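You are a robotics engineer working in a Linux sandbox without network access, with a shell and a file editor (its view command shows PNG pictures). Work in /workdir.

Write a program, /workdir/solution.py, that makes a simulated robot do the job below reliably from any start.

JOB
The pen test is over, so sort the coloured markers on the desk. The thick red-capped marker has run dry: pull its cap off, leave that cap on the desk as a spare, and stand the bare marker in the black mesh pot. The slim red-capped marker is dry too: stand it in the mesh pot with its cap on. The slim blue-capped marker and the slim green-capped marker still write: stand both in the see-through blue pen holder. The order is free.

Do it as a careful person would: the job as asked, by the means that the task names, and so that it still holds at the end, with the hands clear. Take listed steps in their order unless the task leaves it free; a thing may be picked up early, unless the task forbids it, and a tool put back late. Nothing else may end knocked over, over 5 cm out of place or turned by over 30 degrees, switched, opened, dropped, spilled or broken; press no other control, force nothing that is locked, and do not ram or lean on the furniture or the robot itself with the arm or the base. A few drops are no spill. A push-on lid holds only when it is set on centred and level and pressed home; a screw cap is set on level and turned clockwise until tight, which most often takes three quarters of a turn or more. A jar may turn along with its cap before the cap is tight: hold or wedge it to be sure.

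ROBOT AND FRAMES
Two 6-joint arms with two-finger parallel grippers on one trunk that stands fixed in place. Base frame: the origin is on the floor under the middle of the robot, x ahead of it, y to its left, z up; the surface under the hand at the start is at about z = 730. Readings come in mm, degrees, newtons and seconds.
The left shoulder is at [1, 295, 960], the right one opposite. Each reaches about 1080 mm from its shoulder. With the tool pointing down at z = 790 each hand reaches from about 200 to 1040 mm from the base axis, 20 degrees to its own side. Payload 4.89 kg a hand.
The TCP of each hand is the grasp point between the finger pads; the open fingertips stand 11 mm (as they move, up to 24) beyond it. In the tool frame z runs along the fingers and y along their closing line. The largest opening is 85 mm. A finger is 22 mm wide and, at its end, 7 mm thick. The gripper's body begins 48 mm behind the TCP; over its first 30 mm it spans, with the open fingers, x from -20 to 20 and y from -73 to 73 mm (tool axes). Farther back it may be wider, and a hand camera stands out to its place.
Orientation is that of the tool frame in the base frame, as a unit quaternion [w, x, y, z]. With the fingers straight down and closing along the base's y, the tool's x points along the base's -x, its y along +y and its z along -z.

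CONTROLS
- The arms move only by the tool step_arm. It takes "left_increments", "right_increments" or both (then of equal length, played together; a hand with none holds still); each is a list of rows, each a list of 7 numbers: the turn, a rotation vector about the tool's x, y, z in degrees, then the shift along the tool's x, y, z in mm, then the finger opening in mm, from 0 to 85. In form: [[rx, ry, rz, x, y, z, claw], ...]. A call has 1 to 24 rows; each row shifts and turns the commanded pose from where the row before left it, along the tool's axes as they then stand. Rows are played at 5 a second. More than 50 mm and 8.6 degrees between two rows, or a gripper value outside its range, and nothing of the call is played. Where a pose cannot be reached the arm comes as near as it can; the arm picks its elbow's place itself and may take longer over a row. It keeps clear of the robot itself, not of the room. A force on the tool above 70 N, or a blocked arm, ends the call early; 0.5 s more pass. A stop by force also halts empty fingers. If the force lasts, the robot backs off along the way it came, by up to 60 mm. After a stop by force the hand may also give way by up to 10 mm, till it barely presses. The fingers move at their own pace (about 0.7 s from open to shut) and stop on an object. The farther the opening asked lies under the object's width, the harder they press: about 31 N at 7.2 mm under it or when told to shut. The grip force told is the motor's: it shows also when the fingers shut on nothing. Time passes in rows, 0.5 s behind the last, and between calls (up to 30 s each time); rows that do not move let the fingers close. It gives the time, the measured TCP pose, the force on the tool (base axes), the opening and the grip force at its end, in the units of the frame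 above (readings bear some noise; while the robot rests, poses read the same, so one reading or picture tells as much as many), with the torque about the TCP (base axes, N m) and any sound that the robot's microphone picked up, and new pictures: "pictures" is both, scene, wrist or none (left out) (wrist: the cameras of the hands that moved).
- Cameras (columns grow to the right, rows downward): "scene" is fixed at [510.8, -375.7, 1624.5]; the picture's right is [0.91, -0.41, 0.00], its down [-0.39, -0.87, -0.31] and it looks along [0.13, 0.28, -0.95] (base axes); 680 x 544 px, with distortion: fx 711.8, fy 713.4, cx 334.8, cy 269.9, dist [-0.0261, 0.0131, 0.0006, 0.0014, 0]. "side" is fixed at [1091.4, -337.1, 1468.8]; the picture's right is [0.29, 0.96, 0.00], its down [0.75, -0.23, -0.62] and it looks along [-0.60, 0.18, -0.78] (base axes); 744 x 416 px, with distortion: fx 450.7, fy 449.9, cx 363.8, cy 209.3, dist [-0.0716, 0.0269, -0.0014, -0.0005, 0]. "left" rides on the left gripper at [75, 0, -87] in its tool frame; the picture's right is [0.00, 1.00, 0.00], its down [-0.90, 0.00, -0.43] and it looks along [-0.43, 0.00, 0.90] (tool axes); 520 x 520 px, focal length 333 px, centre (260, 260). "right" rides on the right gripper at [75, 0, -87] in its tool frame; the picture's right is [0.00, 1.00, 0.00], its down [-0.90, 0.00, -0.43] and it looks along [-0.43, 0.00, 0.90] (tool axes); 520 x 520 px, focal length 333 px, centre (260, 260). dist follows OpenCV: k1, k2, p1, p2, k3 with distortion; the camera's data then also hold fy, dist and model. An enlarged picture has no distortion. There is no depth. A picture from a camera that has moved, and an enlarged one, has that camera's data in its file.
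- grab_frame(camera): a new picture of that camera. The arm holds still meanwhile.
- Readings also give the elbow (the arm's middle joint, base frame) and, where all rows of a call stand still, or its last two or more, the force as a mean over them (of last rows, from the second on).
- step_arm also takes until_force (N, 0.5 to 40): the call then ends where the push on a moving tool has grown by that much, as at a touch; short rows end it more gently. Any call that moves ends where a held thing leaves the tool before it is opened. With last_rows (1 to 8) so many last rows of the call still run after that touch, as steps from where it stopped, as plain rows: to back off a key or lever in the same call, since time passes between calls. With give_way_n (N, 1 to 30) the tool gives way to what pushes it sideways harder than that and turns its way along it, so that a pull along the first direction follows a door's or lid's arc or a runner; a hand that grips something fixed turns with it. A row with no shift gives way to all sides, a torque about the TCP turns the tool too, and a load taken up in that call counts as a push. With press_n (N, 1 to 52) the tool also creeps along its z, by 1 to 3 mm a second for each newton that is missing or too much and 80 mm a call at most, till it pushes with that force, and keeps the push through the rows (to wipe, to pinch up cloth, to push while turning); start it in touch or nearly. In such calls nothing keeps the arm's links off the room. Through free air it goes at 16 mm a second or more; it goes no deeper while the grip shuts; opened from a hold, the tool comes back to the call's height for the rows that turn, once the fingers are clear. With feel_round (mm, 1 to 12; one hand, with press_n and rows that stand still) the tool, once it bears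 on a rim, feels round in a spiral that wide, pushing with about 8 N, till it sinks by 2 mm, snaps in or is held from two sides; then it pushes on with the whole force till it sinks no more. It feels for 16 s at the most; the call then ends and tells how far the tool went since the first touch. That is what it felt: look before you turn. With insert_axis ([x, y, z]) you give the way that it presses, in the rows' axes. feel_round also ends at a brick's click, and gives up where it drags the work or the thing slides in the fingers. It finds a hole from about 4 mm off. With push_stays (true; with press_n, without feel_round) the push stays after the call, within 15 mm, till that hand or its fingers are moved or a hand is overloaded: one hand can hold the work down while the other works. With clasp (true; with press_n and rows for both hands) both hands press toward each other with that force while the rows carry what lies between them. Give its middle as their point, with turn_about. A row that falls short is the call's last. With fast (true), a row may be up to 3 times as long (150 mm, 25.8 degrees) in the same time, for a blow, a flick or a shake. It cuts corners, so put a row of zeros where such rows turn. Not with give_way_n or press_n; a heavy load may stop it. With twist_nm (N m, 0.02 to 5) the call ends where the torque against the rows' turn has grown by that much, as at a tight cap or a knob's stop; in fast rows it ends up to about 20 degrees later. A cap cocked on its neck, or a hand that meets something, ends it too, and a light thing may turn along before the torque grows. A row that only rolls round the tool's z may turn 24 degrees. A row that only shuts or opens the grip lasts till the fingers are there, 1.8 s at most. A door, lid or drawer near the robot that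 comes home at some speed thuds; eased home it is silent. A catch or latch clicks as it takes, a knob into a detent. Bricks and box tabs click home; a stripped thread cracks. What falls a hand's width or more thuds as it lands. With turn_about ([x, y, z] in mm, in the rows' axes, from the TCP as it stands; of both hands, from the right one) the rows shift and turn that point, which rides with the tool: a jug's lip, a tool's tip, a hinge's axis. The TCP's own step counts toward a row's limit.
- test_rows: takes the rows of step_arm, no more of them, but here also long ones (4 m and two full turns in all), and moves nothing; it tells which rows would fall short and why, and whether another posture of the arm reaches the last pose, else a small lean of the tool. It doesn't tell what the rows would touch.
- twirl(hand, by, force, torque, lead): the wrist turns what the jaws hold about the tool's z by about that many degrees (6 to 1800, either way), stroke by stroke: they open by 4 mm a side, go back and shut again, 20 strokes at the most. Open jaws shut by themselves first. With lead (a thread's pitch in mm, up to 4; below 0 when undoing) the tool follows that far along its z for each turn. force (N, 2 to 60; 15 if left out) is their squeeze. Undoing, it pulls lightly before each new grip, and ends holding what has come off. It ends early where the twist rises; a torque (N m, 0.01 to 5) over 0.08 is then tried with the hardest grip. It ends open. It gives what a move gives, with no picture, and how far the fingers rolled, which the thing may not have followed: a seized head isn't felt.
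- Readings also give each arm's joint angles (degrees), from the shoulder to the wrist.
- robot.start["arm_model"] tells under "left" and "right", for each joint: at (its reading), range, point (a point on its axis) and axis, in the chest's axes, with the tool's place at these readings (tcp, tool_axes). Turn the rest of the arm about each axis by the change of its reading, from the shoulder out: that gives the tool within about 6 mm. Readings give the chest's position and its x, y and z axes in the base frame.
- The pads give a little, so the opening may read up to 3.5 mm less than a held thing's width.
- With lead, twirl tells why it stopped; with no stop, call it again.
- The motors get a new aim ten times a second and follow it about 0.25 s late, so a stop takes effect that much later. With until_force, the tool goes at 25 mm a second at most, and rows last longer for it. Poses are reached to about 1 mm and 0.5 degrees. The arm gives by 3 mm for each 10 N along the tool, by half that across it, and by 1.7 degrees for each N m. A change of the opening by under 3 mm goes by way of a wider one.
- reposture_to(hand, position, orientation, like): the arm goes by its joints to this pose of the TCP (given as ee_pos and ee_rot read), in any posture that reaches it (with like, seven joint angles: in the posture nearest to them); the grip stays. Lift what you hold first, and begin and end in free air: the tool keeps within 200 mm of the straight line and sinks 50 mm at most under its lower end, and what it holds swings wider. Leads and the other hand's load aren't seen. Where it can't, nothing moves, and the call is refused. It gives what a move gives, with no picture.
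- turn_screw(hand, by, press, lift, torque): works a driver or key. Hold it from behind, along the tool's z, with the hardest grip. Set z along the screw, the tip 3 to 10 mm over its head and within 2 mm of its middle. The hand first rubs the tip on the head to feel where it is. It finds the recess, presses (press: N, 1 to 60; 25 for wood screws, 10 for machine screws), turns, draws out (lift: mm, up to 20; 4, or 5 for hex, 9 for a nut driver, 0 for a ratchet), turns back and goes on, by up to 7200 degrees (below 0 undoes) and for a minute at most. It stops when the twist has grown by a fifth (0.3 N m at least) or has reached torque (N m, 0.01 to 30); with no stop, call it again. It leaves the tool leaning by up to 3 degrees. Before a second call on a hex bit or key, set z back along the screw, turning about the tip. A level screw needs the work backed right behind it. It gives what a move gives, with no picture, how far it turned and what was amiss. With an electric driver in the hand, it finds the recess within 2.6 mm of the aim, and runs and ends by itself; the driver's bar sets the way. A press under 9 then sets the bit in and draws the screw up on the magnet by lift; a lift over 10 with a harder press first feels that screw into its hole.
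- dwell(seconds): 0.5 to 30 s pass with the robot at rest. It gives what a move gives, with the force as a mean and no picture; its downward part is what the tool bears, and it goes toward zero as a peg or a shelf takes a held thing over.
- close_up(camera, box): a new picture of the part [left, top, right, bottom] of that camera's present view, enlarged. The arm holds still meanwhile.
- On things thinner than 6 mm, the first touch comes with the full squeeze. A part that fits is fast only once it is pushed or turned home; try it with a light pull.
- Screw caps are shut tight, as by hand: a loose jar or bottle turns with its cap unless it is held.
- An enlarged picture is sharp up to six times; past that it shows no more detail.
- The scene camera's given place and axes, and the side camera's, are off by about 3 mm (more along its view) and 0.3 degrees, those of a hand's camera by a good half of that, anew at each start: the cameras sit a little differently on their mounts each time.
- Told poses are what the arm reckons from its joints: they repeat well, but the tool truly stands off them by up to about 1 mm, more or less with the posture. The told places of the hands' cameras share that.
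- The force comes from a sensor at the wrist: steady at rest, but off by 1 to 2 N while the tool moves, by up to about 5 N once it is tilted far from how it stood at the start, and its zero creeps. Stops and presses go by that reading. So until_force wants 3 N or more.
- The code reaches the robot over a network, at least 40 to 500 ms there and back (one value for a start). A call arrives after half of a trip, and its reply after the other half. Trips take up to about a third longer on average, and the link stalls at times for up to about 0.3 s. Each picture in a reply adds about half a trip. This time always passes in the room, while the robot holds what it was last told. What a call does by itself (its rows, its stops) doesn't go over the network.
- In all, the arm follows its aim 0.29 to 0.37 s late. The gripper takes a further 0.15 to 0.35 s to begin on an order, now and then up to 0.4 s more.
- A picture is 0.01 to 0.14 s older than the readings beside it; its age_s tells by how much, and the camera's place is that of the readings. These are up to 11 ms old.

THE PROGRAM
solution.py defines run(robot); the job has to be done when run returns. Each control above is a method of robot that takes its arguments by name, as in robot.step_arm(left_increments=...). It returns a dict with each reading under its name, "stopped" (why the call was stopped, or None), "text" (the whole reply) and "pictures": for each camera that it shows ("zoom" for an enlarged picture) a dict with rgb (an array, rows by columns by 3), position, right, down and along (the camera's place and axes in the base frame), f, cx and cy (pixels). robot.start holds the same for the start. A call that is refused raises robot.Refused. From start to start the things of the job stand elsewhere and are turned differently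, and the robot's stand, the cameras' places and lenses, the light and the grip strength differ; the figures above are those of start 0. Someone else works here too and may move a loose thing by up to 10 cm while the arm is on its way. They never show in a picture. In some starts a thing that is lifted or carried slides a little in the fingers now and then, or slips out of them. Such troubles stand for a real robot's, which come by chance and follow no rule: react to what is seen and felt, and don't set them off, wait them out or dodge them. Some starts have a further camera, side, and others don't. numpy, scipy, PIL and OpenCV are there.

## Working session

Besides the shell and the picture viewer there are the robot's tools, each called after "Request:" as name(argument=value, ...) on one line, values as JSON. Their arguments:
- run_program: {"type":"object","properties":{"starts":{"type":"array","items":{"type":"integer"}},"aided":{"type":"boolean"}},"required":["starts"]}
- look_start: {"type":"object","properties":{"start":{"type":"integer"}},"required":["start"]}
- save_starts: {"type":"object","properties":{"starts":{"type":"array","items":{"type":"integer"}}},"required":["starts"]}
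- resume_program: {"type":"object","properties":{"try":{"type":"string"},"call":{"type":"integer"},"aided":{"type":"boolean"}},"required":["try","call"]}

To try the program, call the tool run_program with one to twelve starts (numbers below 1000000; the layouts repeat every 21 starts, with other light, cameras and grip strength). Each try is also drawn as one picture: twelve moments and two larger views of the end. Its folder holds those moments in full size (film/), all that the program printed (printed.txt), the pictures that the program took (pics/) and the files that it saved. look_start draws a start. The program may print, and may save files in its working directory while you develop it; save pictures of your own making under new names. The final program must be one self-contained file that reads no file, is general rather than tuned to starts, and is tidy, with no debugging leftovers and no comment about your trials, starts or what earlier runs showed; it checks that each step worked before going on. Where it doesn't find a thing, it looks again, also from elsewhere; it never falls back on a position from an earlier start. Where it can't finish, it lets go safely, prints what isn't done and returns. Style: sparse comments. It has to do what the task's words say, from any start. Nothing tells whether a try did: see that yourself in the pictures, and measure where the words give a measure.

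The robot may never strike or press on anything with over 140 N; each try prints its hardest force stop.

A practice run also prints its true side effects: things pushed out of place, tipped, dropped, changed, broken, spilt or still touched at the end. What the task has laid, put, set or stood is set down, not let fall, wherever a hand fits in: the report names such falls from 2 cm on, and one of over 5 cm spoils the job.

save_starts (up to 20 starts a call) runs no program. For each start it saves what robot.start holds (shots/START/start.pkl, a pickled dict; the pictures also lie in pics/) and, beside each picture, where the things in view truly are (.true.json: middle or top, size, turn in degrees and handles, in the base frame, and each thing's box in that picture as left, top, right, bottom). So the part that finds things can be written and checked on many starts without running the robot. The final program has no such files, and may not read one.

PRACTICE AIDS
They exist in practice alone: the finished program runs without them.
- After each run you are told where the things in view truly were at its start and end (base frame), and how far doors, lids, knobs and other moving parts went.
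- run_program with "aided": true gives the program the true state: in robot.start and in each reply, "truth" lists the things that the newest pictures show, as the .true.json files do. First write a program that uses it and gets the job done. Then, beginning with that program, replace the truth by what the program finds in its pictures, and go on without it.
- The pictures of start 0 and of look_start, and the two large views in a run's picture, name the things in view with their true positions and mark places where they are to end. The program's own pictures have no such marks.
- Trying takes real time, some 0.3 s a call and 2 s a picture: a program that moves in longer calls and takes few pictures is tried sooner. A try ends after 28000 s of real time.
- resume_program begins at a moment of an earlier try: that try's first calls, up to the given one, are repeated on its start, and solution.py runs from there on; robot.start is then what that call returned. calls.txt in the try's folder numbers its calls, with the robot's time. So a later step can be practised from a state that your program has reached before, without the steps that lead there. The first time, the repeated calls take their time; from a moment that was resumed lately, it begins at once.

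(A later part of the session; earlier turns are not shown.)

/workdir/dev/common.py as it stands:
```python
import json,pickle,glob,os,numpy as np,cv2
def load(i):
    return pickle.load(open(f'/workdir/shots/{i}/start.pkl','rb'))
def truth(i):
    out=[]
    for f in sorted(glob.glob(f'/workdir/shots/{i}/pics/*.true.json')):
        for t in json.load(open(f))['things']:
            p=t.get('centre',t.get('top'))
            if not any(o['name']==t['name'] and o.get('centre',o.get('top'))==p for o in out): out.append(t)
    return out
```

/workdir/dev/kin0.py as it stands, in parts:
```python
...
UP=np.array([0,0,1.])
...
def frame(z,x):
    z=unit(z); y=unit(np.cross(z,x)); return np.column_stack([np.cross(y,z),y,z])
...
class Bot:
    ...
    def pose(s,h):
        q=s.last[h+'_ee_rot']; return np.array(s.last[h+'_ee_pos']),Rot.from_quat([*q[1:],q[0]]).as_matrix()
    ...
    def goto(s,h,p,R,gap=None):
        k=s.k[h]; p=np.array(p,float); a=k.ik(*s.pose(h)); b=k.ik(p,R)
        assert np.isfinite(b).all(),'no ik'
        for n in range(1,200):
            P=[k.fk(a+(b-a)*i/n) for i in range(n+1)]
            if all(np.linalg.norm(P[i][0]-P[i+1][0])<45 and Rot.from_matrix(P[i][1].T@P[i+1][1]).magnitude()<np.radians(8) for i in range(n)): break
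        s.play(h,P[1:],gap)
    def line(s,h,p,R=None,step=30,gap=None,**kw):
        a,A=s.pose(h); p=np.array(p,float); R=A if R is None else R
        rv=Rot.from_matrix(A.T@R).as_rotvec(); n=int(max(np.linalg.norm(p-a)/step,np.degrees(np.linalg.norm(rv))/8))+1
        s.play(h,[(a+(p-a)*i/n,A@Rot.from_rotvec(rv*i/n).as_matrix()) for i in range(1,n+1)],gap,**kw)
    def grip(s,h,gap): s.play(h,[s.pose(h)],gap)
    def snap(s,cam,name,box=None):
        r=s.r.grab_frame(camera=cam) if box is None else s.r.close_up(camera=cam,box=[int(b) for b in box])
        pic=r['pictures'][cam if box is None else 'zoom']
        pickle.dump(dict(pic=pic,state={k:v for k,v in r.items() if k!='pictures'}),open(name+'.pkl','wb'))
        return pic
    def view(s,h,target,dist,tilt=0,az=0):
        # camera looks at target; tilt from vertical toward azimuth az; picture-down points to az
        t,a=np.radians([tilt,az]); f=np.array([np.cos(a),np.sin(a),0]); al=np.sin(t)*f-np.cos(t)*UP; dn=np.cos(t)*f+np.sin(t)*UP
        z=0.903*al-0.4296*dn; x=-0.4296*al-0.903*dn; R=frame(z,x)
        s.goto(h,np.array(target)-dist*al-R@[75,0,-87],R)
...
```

```bash
cd /workdir; ls runs runs/003_start0 runs/003_start0/*/ | head -70; cut -c1-260 runs/003_start0/printed.txt | head -50; cat runs/003_start0/calls.txt | cut -c1-150 | head -12
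```

```text
runs:
003_start0

runs/003_start0:
calls.txt
film
film.png
g0.pkl
g1.pkl
g2.pkl
g2c.pkl
g2s.pkl
h0.pkl
h0z.pkl
h1.pkl
h1z.pkl
h2.pkl
h2z.pkl
h3.pkl
h3z.pkl
p0.pkl
p0z.pkl
p1.pkl
p1z.pkl
pics
printed.txt
solution.py

runs/003_start0/film/:
00_0s.png
01_5s.png
02_5s.png
03_12s.png
04_17s.png
05_17s.png
06_23s.png
07_23s.png
08_31s.png
09_31s.png
10_31s.png
11_32s.png

runs/003_start0/pics/:
000_left.json
000_left.png
000_right.json
000_right.png
000_scene.json
000_scene.png
000_side.json
000_side.png
004_right.json
004_right.png
005_zoom.json
005_zoom.png
006_right.json
006_right.png
008_right.json
008_right.png
009_zoom.json
009_zoom.png
011_right.json
011_right.png
012_zoom.json
012_zoom.png
015_right.json
015_right.png
016_zoom.json
016_zoom.png
018_right.json
[ 25.52  18.82  85.19 104.01  90.    25.52] [25.5, 18.8, 0.0, 85.1, 103.9, 90.0, 25.5]
[ -9.17 -15.74 120.   104.26  90.    -9.05] [-9.2, -15.7, 0.0, 120.0, 104.2, 90.0, -9.1]
left t 1.8 n 5 err [-0.5 -0.1  0.4] 0.26 gap 85.2 0.1 F [0.6, -0.6, 0.6]
right t 5.1 n 9 err [ 0.  -1.5  0.2] 0.24 gap 85.2 0.1 F [-0.5, -0.1, 0.0]
taken
right t 6.5 n 2 err [-0.2  0.8  0.8] 0.53 gap 85.2 0.1 F [-0.2, 0.0, 0.3]
right t 8.9 n 7 err [-0.3 -0.4 -0.4] 0.2 gap 85.2 0.1 F [-1.3, -0.5, -0.3]
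right t 11.8 n 6 err [ 0.5  0.8 -0.8] 0.23 gap 85.2 0.0 F [-0.9, -0.5, 0.8]
right t 14.5 n 9 err [-0.6 -0.   0.4] 0.33 gap 85.2 0.0 F [-0.1, 0.5, 0.2]
right t 17.1 n 8 err [-0.2 -0.5  0.6] 0.28 gap 85.2 0.1 F [-0.8, 0.3, -0.7]
right t 19.3 n 7 err [ 0.1 -0.   0.5] 0.16 gap 25.2 0.0 F [-0.3, 0.2, 0.7]
left t 22.6 n 13 err [0.4 0.1 0.2] 0.08 gap 85.2 0.0 F [1.7, -3.8, -0.7]
right t 25.8 n 12 err [ 1.3 -0.3  0.4] 0.37 gap 25.2 0.1 F [-0.8, -0.1, 0.0]
right t 31.2 n 23 err [-0.5  0.3  0.4] 0.34 gap 25.2 0.3 F [-0.8, -0.7, -0.1]
{'stopped': None, 'text': 'right hand would fall short: row 2 (row 2: joint 6 at its end (1 is at the shoulder); short by 242.0 mm and 0.0 degrees; another posture of the arm reaches the last pose)', 'right hand would fall short': 'row 2 (row 2: joint 6 at its
1 1.8 s step_arm
2 5.1 s step_arm
3 5.2 s grab_frame
4 5.3 s close_up
5 5.3 s grab_frame
6 6.5 s step_arm
7 6.5 s grab_frame
8 6.6 s close_up
9 8.9 s step_arm
10 8.9 s grab_frame
11 9.0 s close_up
12 11.8 s step_arm
```

```bash
cd /workdir; cat >> dev/common.py <<'E'
def sheet(ims,cols,out,size=None,gamma=0.75):
    ims=[im if size is None else cv2.resize(im,(size,int(size*im.shape[0]/im.shape[1])),interpolation=cv2.INTER_AREA if size<im.shape[1] else cv2.INTER_CUBIC) for im in ims]
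    h=max(i.shape[0] for i in ims); w=max(i.shape[1] for i in ims); rows=-(-len(ims)//cols)
    S=np.zeros((rows*h,cols*w,3),np.uint8)
    for k,im in enumerate(ims):
        if im.ndim==2: im=np.dstack([im]*3)
        S[k//cols*h:k//cols*h+im.shape[0],k%cols*w:k%cols*w+im.shape[1]]=im
    cv2.imwrite(out,(255*(S[...,::-1]/255.)**gamma).astype(np.uint8))
def pk(run,n): return pickle.load(open(f'/workdir/runs/{run}/{n}.pkl','rb'))
def proj(p,X):
    d=np.array(X,float)-p['position']; v=np.stack([d@p['right'],d@p['down'],d@p['along']],-1); return np.stack([p['cx']+p['f']*v[...,0]/v[...,2],p['cy']+p['f']*v[...,1]/v[...,2]],-1)
E
python3 -c "
import sys; sys.path.insert(0,'dev')
from common import *
r='003_start0'
print({k:(v if k!='rgb' else v.shape) for k,v in pk(r,'h0z')['pic'].items()}); print(pk(r,'h0z')['state'].keys())
sheet([pk(r,n)['pic']['rgb'] for n in ['h0z','h1z','h2z','h3z','p0z','p1z']],3,'dev/a.png',520)
sheet([pk(r,n)['pic']['rgb'] for n in ['h1','h3','p0','g0','g1','g2']],3,'dev/b.png')
"
```

```text
{'position': array([ 712.5, -211.1, 1089.6]), 'right': array([-0.1734,  0.9848,  0.0025]), 'down': array([0.8936, 0.1563, 0.421 ]), 'along': array([ 0.4142,  0.0752, -0.907 ]), 'f': 962.5, 'cx': 257.1, 'cy': 262.9, 'age_s': 0.015, 'rgb': (520, 520, 3)}
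dict_keys(['stopped', 'text', '2.89 times; it has an f, cx and cy of its own', 'truth'])
```

View /workdir/dev/a.png

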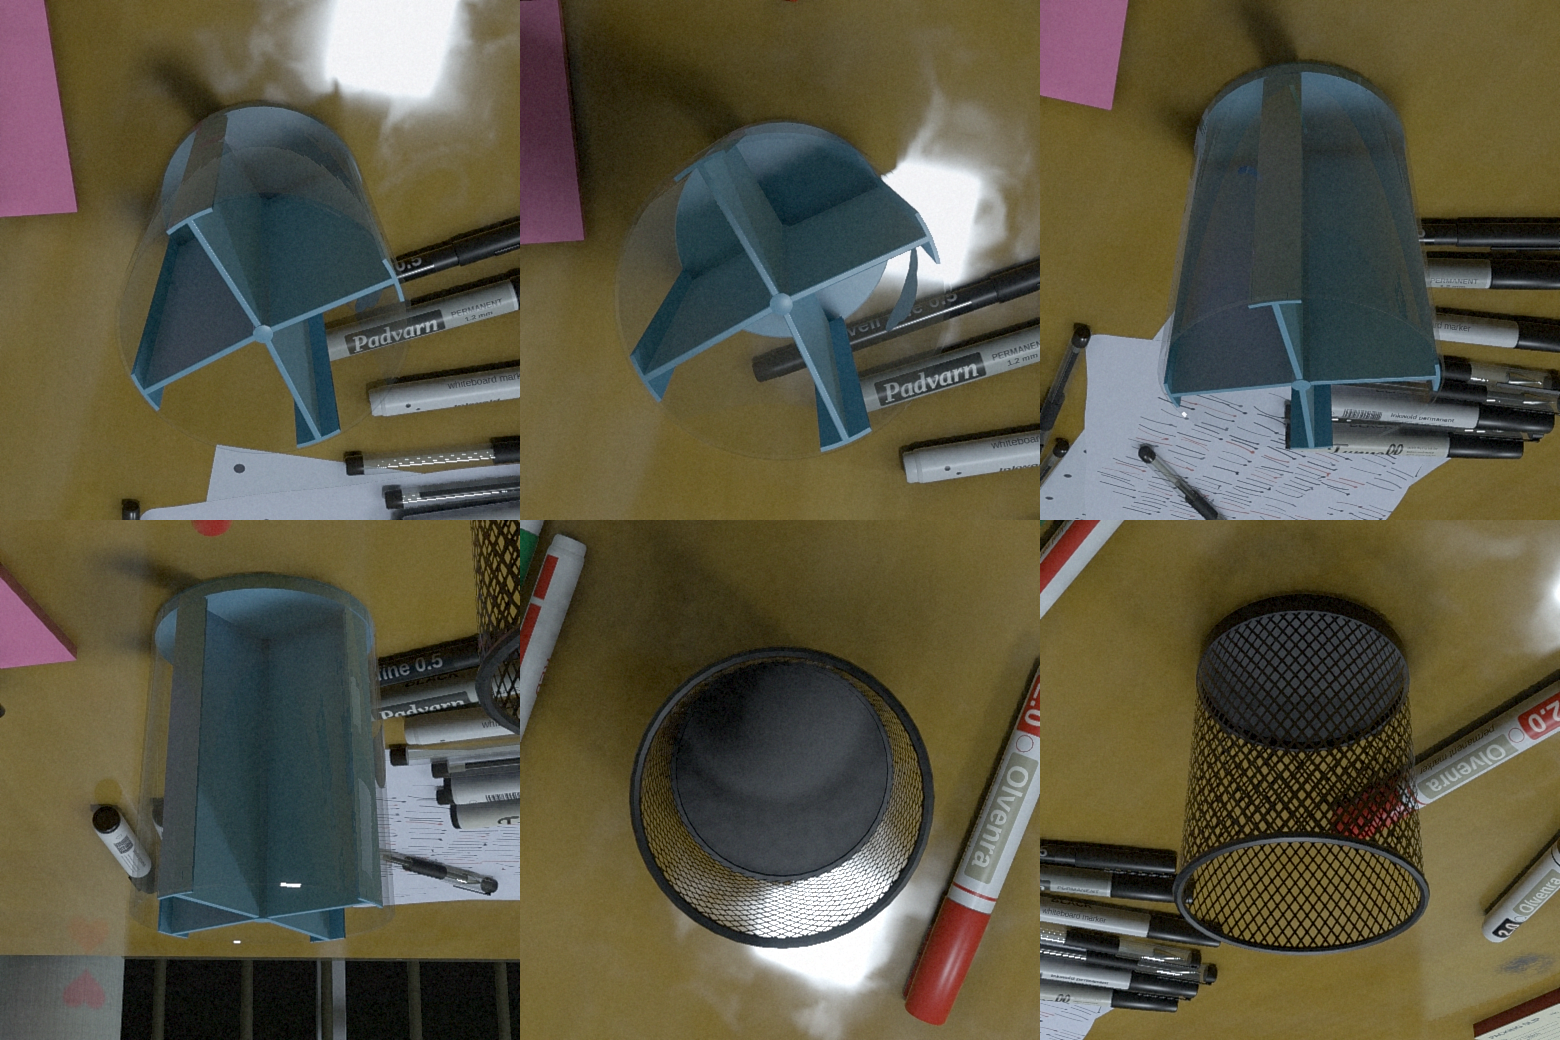

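View /workdir/dev/b.png

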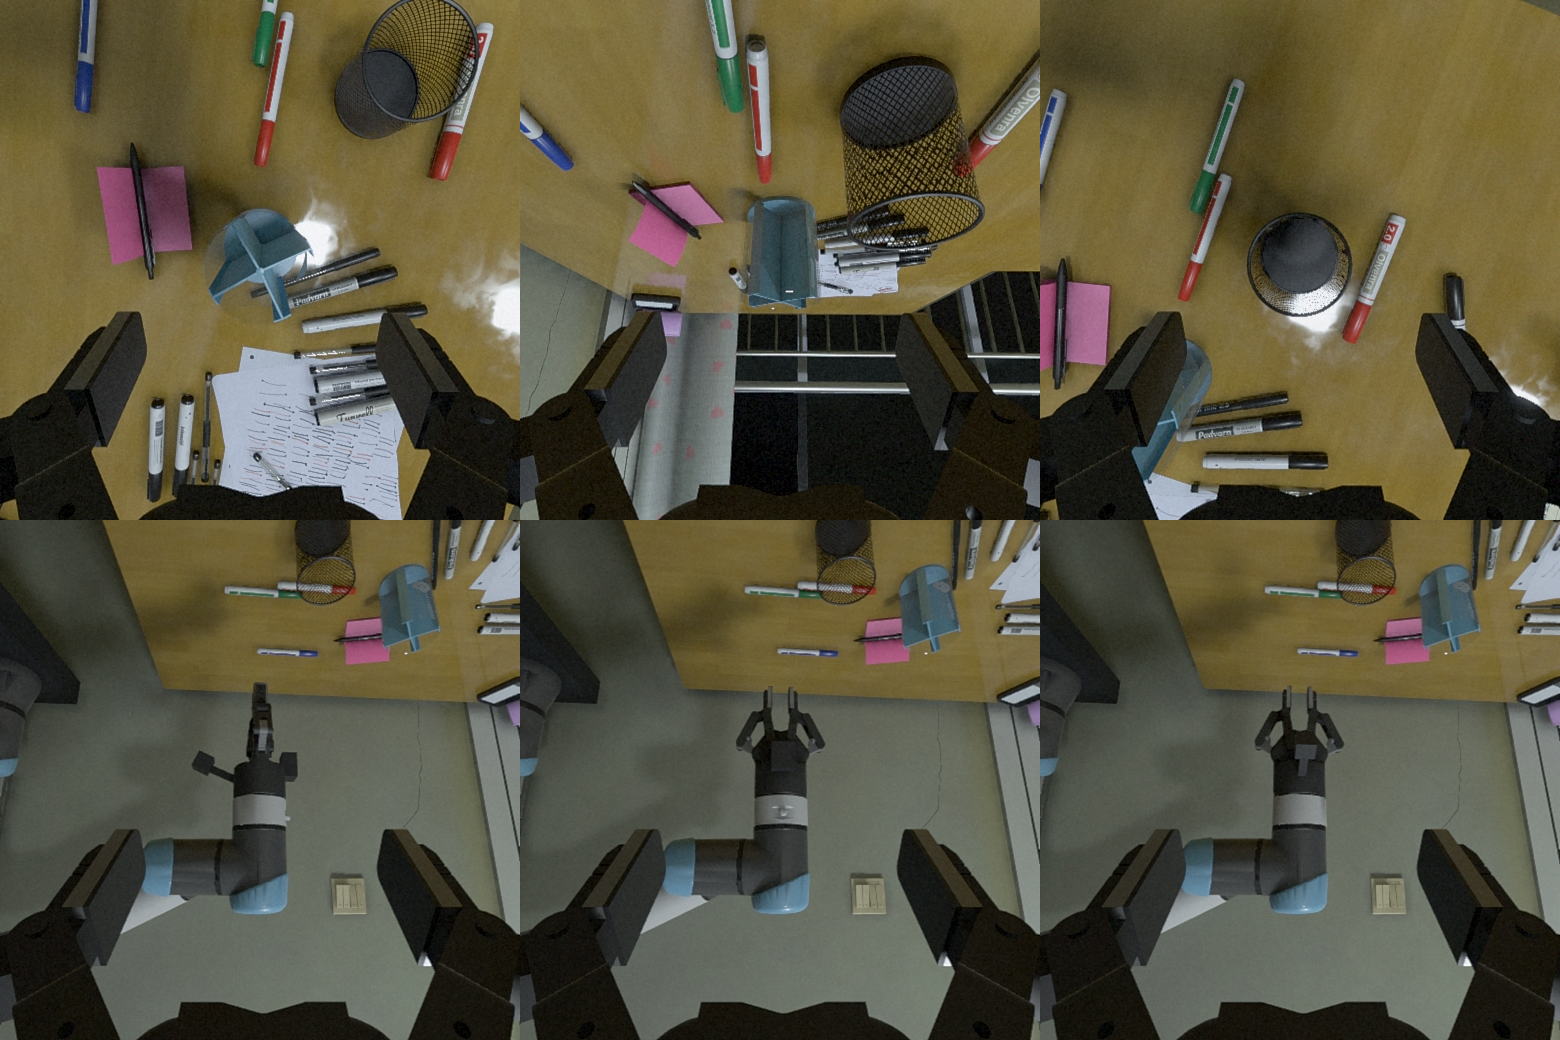

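```bash
cd /workdir; cat > dev/t1.py <<'E'
import sys; sys.path.insert(0,'dev')
from common import *
r='003_start0'
def ortho(p,o,ax,ay,xr,yr,s):
    X,Y=np.meshgrid(np.arange(*xr,1/s),np.arange(*yr,1/s))
    uv=proj(p,np.array(o)+X[...,None]*np.array(ax)+Y[...,None]*np.array(ay)).astype(np.float32)
    im=cv2.remap(p['rgb'],uv[...,0]-.5,uv[...,1]-.5,cv2.INTER_CUBIC); im=(255*np.clip(im/130.,0,1)**.7).astype(np.uint8)
    for x in range(-(-xr[0]//20)*20,xr[1],20):
        for y in range(-(-yr[0]//20)*20,yr[1],20):
            cv2.circle(im,(int((x-xr[0])*s),int((y-yr[0])*s)),1,(255,0,0),-1)
        cv2.putText(im,str(x),(int((x-xr[0])*s)-10,12),0,.33,(0,0,255))
    for y in range(-(-yr[0]//20)*20,yr[1],20): cv2.putText(im,str(y),(0,int((y-yr[0])*s)+4),0,.35,(0,0,255))
    return im
a=ortho(pk(r,'g0')['pic'],[600,-200,960],[-1,0,0],[0,0,-1],(-100,190),(-330,40),2.2)
b=ortho(pk(r,'g1')['pic'],[600,-200,960],[-1,0,0],[0,0,-1],(-100,100),(-330,40),2.2)
cv2.imwrite('dev/a.png',np.hstack([a,b])[...,::-1])
ims=[]
for n in ['h0z','h1z','h2z']:
    p=pk(r,n)['pic']; ims.append(ortho(p,[849,-185,838],[1,0,0],[0,-1,0],(-60,60),(-60,60),4))
for n in ['p0z','p1z']:
    p=pk(r,n)['pic']; ims.append(ortho(p,[683,-102,827],[1,0,0],[0,-1,0],(-60,60),(-60,60),4))
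ims.append(ortho(pk(r,'h3z')['pic'],[849,-185,730],[0,1,0],[0,0,1],(-60,60),(-5,115),4))
sheet(ims,3,'dev/b.png',gamma=1)
E
python3 dev/t1.py
```

```text
(no output)
```

View /workdir/dev/a.png

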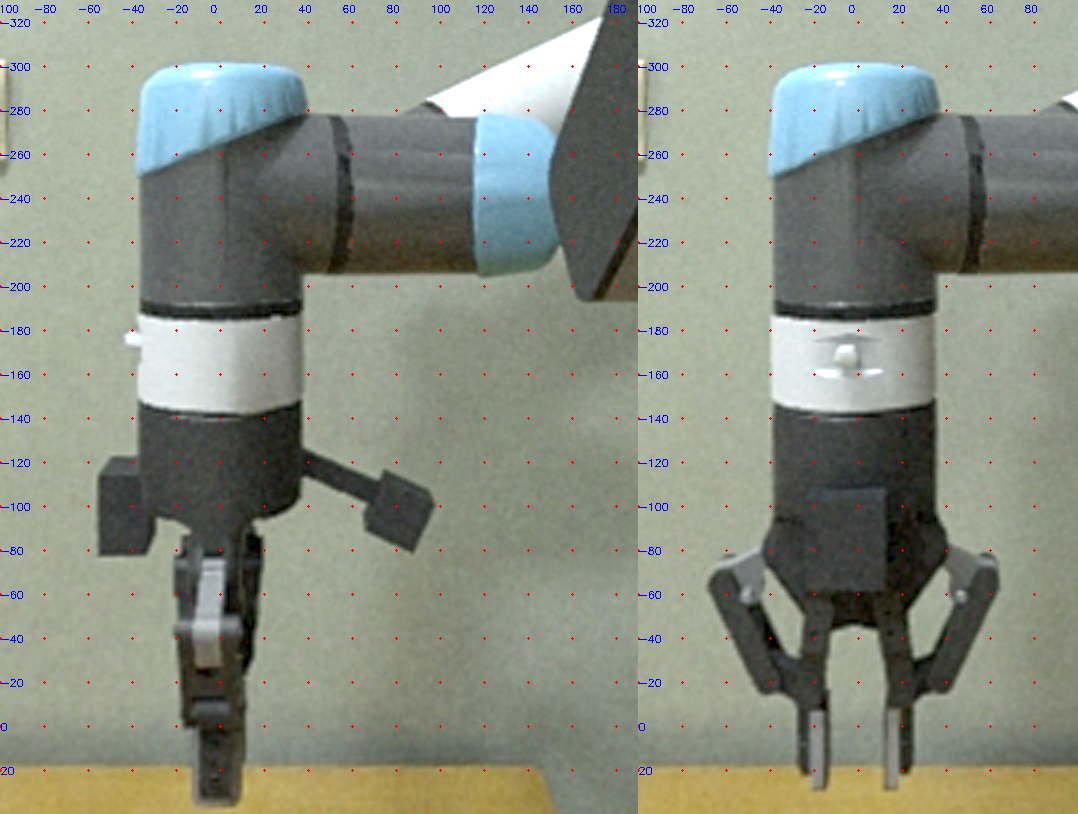

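View /workdir/dev/b.png

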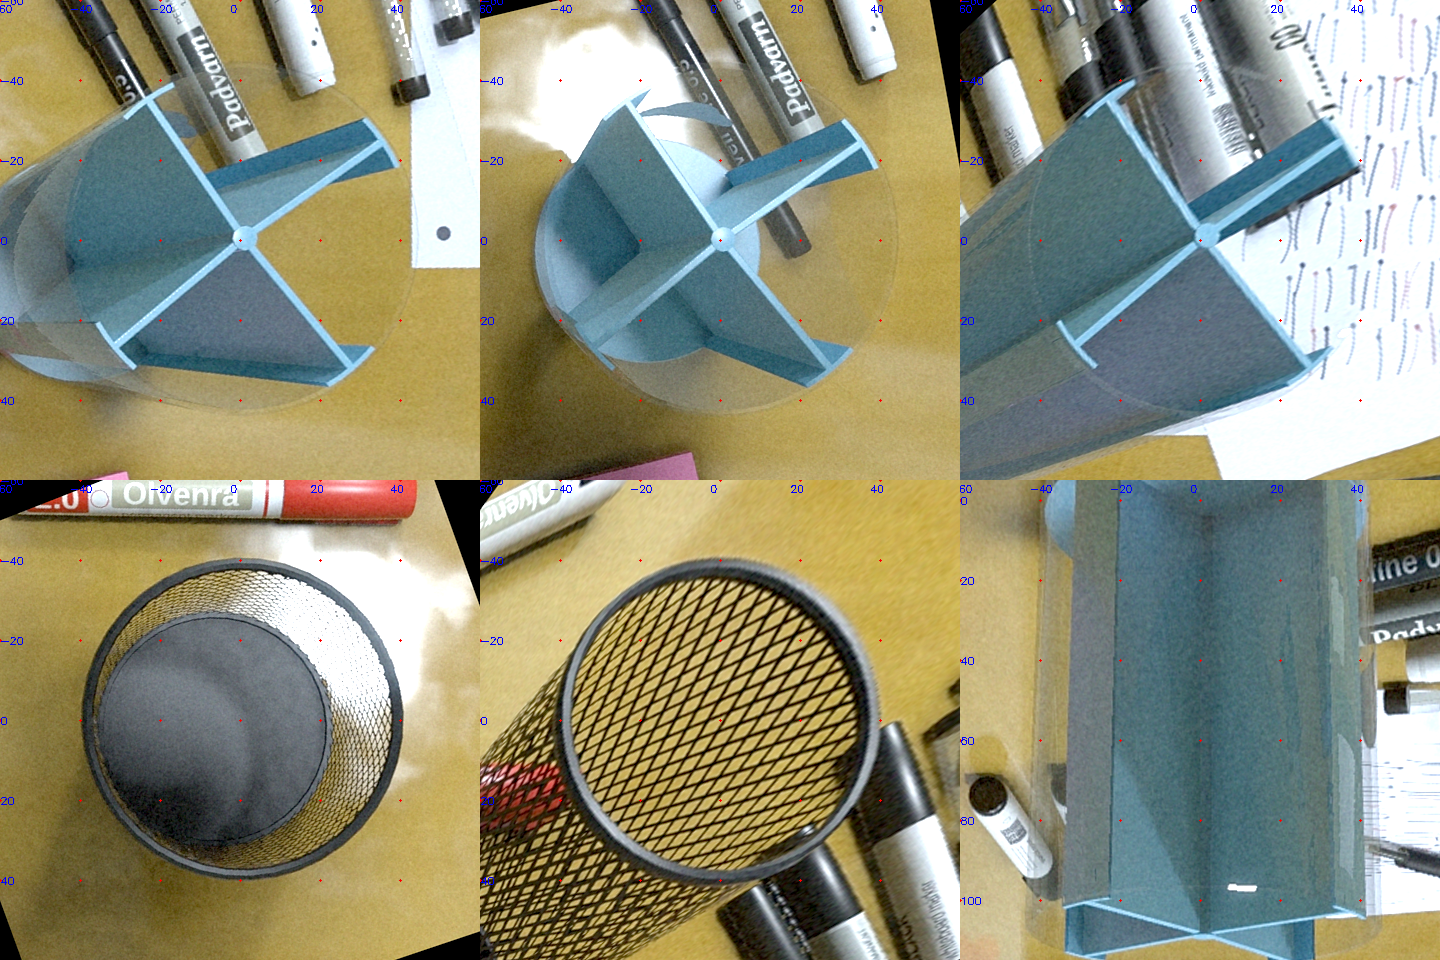

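```bash
cd /workdir; cat > dev/e2.py <<'E'
def tool(u,theta,side=1):
    # u: horizontal direction the tool points toward; theta: angle between tool z and u
    t=np.radians(theta); z=np.cos(t)*u-np.sin(t)*UP; x=np.sin(t)*u+np.cos(t)*UP
    return frame(z,side*x)
def down(b,h,G,R,r):
    low=11*abs(R[2,0])
    p=np.array([G[0],G[1],730+low])-24*R[:,2]
    b.goto(h,p+[0,0,120],R,gap=32); b.snap(h,'hov%d'%b.n); b.line(h,p+[0,0,10]); b.grip(h,32)
    b.line(h,p-[0,0,5],step=2,until_force=4)
    print('touch',(b.pose(h)[0]-p).round(1))
    b.line(h,b.pose(h)[0]+[0,0,1.5]); b.snap(h,'low%d'%b.n); b.n+=1
def run(robot):
    b=Bot(robot); X=np.array([1.,0,0]); D=frame([0,0,-1],[-1,0,0])
    b.goto('left',[450,250,1050],D)
    R=tool(-X,60); down(b,'right',[668.5,-22.8],R,8.5); b.grip('right',0); b.snap('right','capheld')
    L=tool(X,60,-1); down(b,'left',[588,-21.4],L,8.5); b.grip('left',0)
    b.snap('side','both')
    b.last=robot.step_arm(left_increments=[[0,0,0,*(L.T@[0,0,4]),0]],right_increments=[[0,0,0,*(R.T@[0,0,4]),0]]); print(b.last['text'])
    for d in (2,2,2,2,3,4,10,25):
        b.line('right',b.pose('right')[0]+[d,-0.017*d,0]); print('  left',b.last['left_ft_force'],b.last['left_finger_gap'],[k for k in b.last if 'sound' in k or 'hear' in k], b.last.get('sound'))
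    b.snap('right','pulled'); b.snap('left','pulledl')
    for h in ('right','left'):
        b.line(h,b.pose(h)[0]-[0,0,8],step=2,until_force=3); b.line(h,b.pose(h)[0]+[0,0,1]); b.grip(h,30); b.line(h,b.pose(h)[0]+[0,0,150])
    b.goto('left',[450,250,1050],D)
    b.view('right',[650,-22,738],240,5,0); p=b.snap('right','bare'); u=proj(p,[660,-22,738]); b.snap('right','barez',[*(u-150),*(u+150)])
    # blue: butt at 562.5
    down(b,'right',[562.5+112,-380.7],R,6.5); b.grip('right',0); b.snap('right','blueheld')
    p0=b.pose('right')[0]; G=R.T@(np.array([562.5+112,-380.7,736.5])-p0); print('G',G)
    b.line('right',p0+[0,0,160]); b.snap('right','bluelift')
    I=frame([np.sin(np.radians(60)),0,-.5],-UP); c=np.array([799,-185,0])+25*np.array([np.cos(np.radians(82)),np.sin(np.radians(82)),0])
    b.goto('right',[650,-185,1000],I); b.snap('right','bluefar')
    b.line('right',c+[0,0,839+15+112]-I@G); b.snap('right','bluepre'); b.snap('side','bluepres')
    b.line('right',c+[0,0,734+3+112]-I@G,step=5,until_force=4); b.snap('right','bluein'); b.snap('side','blueins')
    b.grip('right',28); b.line('right',b.pose('right')[0]+[-10,0,60]); b.snap('right','blueout')
    b.view('right',[799,-185,830],280,25,10); b.snap('right','blueend')
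    print(b.last['text'])
E
cat dev/kin0.py dev/e2.py > solution.py
```

```text
(no output)
```

Request:
run_program(starts=[5])

```text
start 5: the program ran to its end; ended at 77 s after 66 calls; force stops 0; side effects: none; picture: runs/004_start5/film.png
truly, at the start (base frame, mm): red ink slim permanent marker middle [646.0, -200.0, 737.0], turned -90.0 degrees; reject pot top [800.0, 134.0, 734.0], turned 19.0 degrees; green ink slim permanent marker middle [556.0, -217.0, 737.0], turned -90.0 degrees; pen holder top [799.0, -185.0, 734.0], turned -180.0 degrees; blue ink slim permanent marker middle [626.0, -380.0, 737.0], turned -90.0 degrees; red ink permanent marker middle [625.0, -22.0, 738.0], turned -91.0 degrees; desk top top [670.0, 71.0, 730.0], turned -180.0 degrees; refillable permanent marker cap middle [618.0, 64.0, 738.0], turned 117.0 degrees; slim permanent marker cap middle [607.0, -218.0, 737.0], turned -90.0 degrees; black ink refillable permanent marker middle [664.0, 87.0, 738.0], turned 117.0 degrees; rubber stamp middle [640.0, 220.0, 769.0], turned -160.0 degrees; permanent marker cap middle [677.0, -23.0, 738.0], turned -91.0 degrees; slim permanent marker cap middle [677.0, -381.0, 737.0], turned -90.0 degrees; mesh pen pot middle [800.0, 134.0, 779.0], turned 19.0 degrees; slim permanent marker cap middle [697.0, -201.0, 736.0], turned -90.0 degrees; curled top note middle [787.0, -321.0, 759.0], its own corners [[830.0, -316.0, 790.0], [746.0, -337.0, 790.0], [749.0, -345.0, 736.0], [832.0, -325.0, 736.0]], 37% lying open
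truly, at the end (base frame, mm): red ink slim permanent marker middle [646.0, -200.0, 737.0], turned -90.0 degrees; reject pot top [800.0, 134.0, 734.0], turned 19.0 degrees; green ink slim permanent marker middle [556.0, -217.0, 737.0], turned -90.0 degrees; pen holder top [799.0, -185.0, 734.0], turned -180.0 degrees; blue ink slim permanent marker middle [803.0, -159.0, 799.0], turned -90.0 degrees; red ink permanent marker middle [625.0, -22.0, 738.0], turned -90.0 degrees; desk top top [670.0, 71.0, 730.0], turned -180.0 degrees; slim permanent marker cap middle [803.0, -159.0, 850.0], turned -90.0 degrees; pen holder middle [799.0, -185.0, 784.0], turned -180.0 degrees; slim permanent marker cap middle [697.0, -201.0, 736.0], turned -90.0 degrees; curled top note middle [787.0, -321.0, 759.0], its own corners [[830.0, -316.0, 790.0], [746.0, -337.0, 790.0], [749.0, -345.0, 736.0], [832.0, -325.0, 736.0]], 37% lying open; fineliner middle [821.0, -128.0, 735.0], turned 29.0 degrees; black ink slim permanent marker middle [833.0, -102.0, 737.0], turned 28.0 degrees; click pen middle [780.0, -312.0, 740.0], turned 104.0 degrees; fineliner cap middle [794.0, -82.0, 736.0], turned 29.0 degrees; sticky note pad middle [782.0, -302.0, 733.0], turned -166.0 degrees
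ch as was asked; the commanded pose now lies on the row's line, as far along as the tool got
left t 38.9 n 5 err [-0.1  0.   3.9] 0.0 gap 16.3 40.8 F [1.3, 1.6, 1.8]
left t 39.8 n 1 err [ 0.  -0.1 -0.1] 0.0 gap 16.3 40.3 F [1.2, 1.1, 1.1]
left t 41.1 n 1 err [0.1 0.  0. ] 0.0 gap 30.1 0.1 F [1.0, 1.3, 1.2]
left t 43.1 n 6 err [-0.5  0.1  0.4] 0.0 gap 30.1 0.0 F [2.1, 1.0, 0.6]
left t 45.6 n 9 err [-0.4 -0.1 -0.2] 0.51 gap 30.1 0.1 F [0.2, 0.7, -0.1]
right t 47.0 n 3 err [-0.2 -0.  -0.4] 0.21 gap 30.4 0.1 F [1.2, 0.3, -0.4]
right t 49.9 n 9 err [0.8 0.2 0.5] 0.16 gap 32.3 0.1 F [0.6, -0.7, -0.1]
right t 51.6 n 4 err [ 0.  -0.5  0. ] 0.28 gap 32.3 0.0 F [0.5, -0.6, -0.5]
right t 52.5 n 1 err [-0.1  0.   0.1] 0.11 gap 32.3 0.1 F [0.8, -0.5, -0.1]
STOPPED stopped in row 8 (right hand): the force on the tool changed by as much as was asked; the commanded pose now lies on the row's line, as far along as the tool got
right t 54.8 n 8 err [0.5 0.4 4.3] 0.2 gap 32.3 0.1 F [-0.3, -1.0, 0.8]
touch [ 0.5  0.4 -0.7]
right t 55.8 n 1 err [ 0.1  0.1 -0.2] 0.2 gap 32.3 0.1 F [0.3, -1.0, -0.8]
right t 57.5 n 1 err [0.1 0.  0. ] 0.0 gap 15.2 40.1 F [1.0, -0.5, -0.2]
G [ 0.79852263 -0.5        24.01691824]
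right t 59.6 n 6 err [-0.5 -0.9 -0.2] 0.0 gap 15.2 40.8 F [0.1, -0.2, -0.7]
right t 63.1 n 12 err [-0.9 -0.9  1. ] 0.23 gap 15.2 41.0 F [0.0, 0.5, 0.1]
right t 65.0 n 5 err [ 0.5  0.7 -0.4] 0.28 gap 15.2 40.9 F [-0.6, 0.5, 0.5]
right t 70.8 n 24 err [-0.1  0.6  0.9] 0.16 gap 15.2 40.6 F [-0.6, 0.0, 0.0]
right t 72.5 n 1 err [0.  0.  0.1] 0.16 gap 28.0 0.1 F [-0.5, -0.1, 0.0]
right t 74.0 n 3 err [ 0.4 -0.4  0. ] 0.16 gap 28.0 0.1 F [0.1, 0.3, 0.2]
right t 76.5 n 8 err [0.  0.7 0.2] 0.11 gap 28.0 0.0 F [0.4, 0.5, -0.1]
clock: 76.5
left_ee_pos: [450.0, 249.7, 1049.7]
left_ee_rot: [0.002, 0.0, 1.0, 0.0]
left_ft_force: [0.3, 0.4, 0.3]
left_ft_torque: [-0.05, 0.06, -0.01]
left_finger_gap: 30.1
left_gripper_force: 0.1
left_joint angles: [5.3, -10.8, 0.0, 113.5, 102.9, 90.0, 5.3]
left_elbow: [-19.9, 419.9, 1376.8]
right_ee_pos: [755.7, -191.9, 996.4]
right_ee_rot: [-0.004, -0.088, 0.996, 0.0]
right_ft_force: [0.4, 0.5, -0.1]
right_ft_torque: [-0.07, 0.05, 0.0]
right_finger_gap: 28.0
right_gripper_force: 0.0
right_joint angles: [7.6, 33.8, 0.0, 67.0, 100.4, 90.0, -2.5]
right_elbow: [293.0, -382.1, 1313.2]
right joints allow a turn about the tool's z of: [170.0, -170.0]
chest position: [0.1, -0.1, 960.0]
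chest axes: [[1.0, -0.0001, -0.0001], [0.0001, 1.0, 0.0], [0.0001, 0.0, 1.0]]
```

```bash
cd /workdir; cut -c1-170 runs/004_start5/printed.txt | head -62 | grep -v -e elbow -e chest -e "joint"; python3 -c "
import sys; sys.path.insert(0,'dev')
from common import *
r='004_start5'
sheet([pk(r,n)['pic']['rgb'] for n in ['hov0','low0','pulled','barez','hov2','blueheld','bluelift','bluefar','bluepre','bluein','blueend','both']],4,'dev/a.png',460)
"
```

```text
left t 1.8 n 5 err [-0.7 -0.3 -0.5] 0.28 gap 85.1 0.0 F [0.7, 0.4, 0.3]
right t 4.7 n 10 err [-0.4  0.   0. ] 0.23 gap 32.0 0.1 F [0.0, -0.8, -0.2]
right t 6.5 n 4 err [ 0.6 -0.3  0.6] 0.25 gap 32.0 0.1 F [0.7, -0.5, 0.0]
right t 7.5 n 1 err [-0.2  0.1 -0.6] 0.11 gap 32.0 0.1 F [0.2, -0.8, -0.3]
STOPPED stopped in row 8 (right hand): the force on the tool changed by as much as was asked; the commanded pose now lies on the row's line, as far along as the tool got
right t 9.8 n 8 err [ 0.5 -0.3  4.4] 0.16 gap 32.0 0.1 F [0.4, -0.5, 0.7]
touch [ 0.5 -0.3 -0.6]
right t 10.7 n 1 err [ 0.  -0.2 -0.2] 0.11 gap 32.0 0.2 F [0.6, -0.4, -0.5]
right t 12.2 n 1 err [0. 0. 0.] 0.11 gap 17.6 41.0 F [0.2, -0.5, 0.2]
left t 14.9 n 9 err [0.1 0.2 0.5] 0.19 gap 32.0 0.1 F [1.4, 1.8, 0.6]
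left t 16.7 n 4 err [ 0.5 -0.4  0.3] 0.16 gap 32.0 0.1 F [1.6, 1.9, 1.2]
left t 17.6 n 1 err [-0.1  0.   0. ] 0.11 gap 32.0 0.0 F [1.2, 1.5, 1.0]
STOPPED stopped in row 8 (left hand): the force on the tool changed by as much as was asked; the commanded pose now lies on the row's line, as far along as the tool got
left t 19.9 n 8 err [-0.3  0.3  4.1] 0.11 gap 32.3 0.1 F [0.5, 2.0, 1.5]
touch [-0.3  0.3 -0.9]
left t 20.8 n 1 err [-0.1  0.  -0.6] 0.11 gap 32.0 0.1 F [1.0, 2.2, 1.0]
left t 22.3 n 1 err [ 0.  -0.3  0.1] 0.11 gap 16.3 40.4 F [1.0, 0.1, 0.9]
clock: 23.4
left_ee_pos: [575.5, -21.7, 760.3]
left_ee_rot: [0.258, 0.0, 0.966, -0.001]
left_ft_force: [1.4, 0.9, 0.8]
left_ft_torque: [-0.24, 0.17, -0.1]
left_finger_gap: 16.3
left_gripper_force: 40.4
right_ee_pos: [680.9, -22.7, 761.0]
right_ee_rot: [-0.258, 0.002, 0.966, 0.002]
right_ft_force: [0.2, 0.2, -1.1]
right_ft_torque: [0.1, 0.09, -0.14]
right_finger_gap: 17.6
right_gripper_force: 41.7
right t 24.3 n 1 err [-1.1 -0.1 -0.1] 0.25 gap 17.6 40.6 F [-3.2, -0.1, 0.0]
  left [4.0, 1.0, 0.1] 16.3 [] None
right t 25.3 n 1 err [-1.2 -0.2 -0.7] 0.03 gap 17.6 40.7 F [-5.4, 1.0, 0.5]
  left [7.0, 0.2, -0.6] 16.3 [] None
right t 26.2 n 1 err [-1.1  0.2  0.4] 0.11 gap 17.6 41.0 F [-7.9, 0.9, 0.4]
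  left [9.2, 0.6, -0.2] 16.3 [] None
right t 27.2 n 1 err [-1.  0.  0.] 0.16 gap 17.6 40.7 F [-10.7, 1.7, 0.8]
  left [12.5, -0.2, -0.7] 16.3 [] None
right t 28.1 n 1 err [ 4.2 -0.4  0.5] 0.53 gap 17.6 40.6 F [0.6, -0.8, -1.2]
  left [1.7, 1.8, 0.5] 16.3 ['heard'] None
right t 29.0 n 1 err [0.1 0.1 0.2] 0.11 gap 17.6 40.9 F [0.5, -0.6, -0.9]
  left [1.9, 1.7, 0.8] 16.3 [] None
right t 30.0 n 1 err [-0.6 -0.3 -0.2] 0.0 gap 17.6 40.6 F [0.7, -0.4, -0.9]
  left [1.5, 1.9, 0.9] 16.3 [] None
right t 30.9 n 1 err [0.3 0.5 0.1] 0.0 gap 17.6 40.9 F [0.3, -0.9, 0.0]
  left [2.1, 2.0, 1.1] 16.3 [] None
STOPPED stopped in row 5 (right hand): the force on the tool changed by as much as was asked; the commanded pose now lies on the row's line, as far along as the tool got
right t 33.0 n 5 err [ 0.2 -0.1  3.5] 0.0 gap 17.6 40.8 F [0.1, -0.1, 0.9]
right t 34.0 n 1 err [-0.1  0.  -0.1] 0.11 gap 17.6 41.0 F [0.5, -0.8, -0.7]
right t 35.3 n 1 err [0. 0. 0.] 0.0 gap 30.4 0.1 F [0.6, -0.6, -0.5]
right t 37.2 n 6 err [ 0.2 -0.1  0.2] 0.11 gap 30.4 0.0 F [0.4, -0.7, -0.8]
STOPPED stopped in row 5 (left hand): the force on the tool changed by as much as was asked; the commanded pose now lies on the row's line, as far along as the tool got
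left t 38.9 n 5 err [-0.1  0.   3.9] 0.0 gap 16.3 40.8 F [1.3, 1.6, 1.8]
left t 39.8 n 1 err [ 0.  -0.1 -0.1] 0.0 gap 16.3 40.3 F [1.2, 1.1, 1.1]
```

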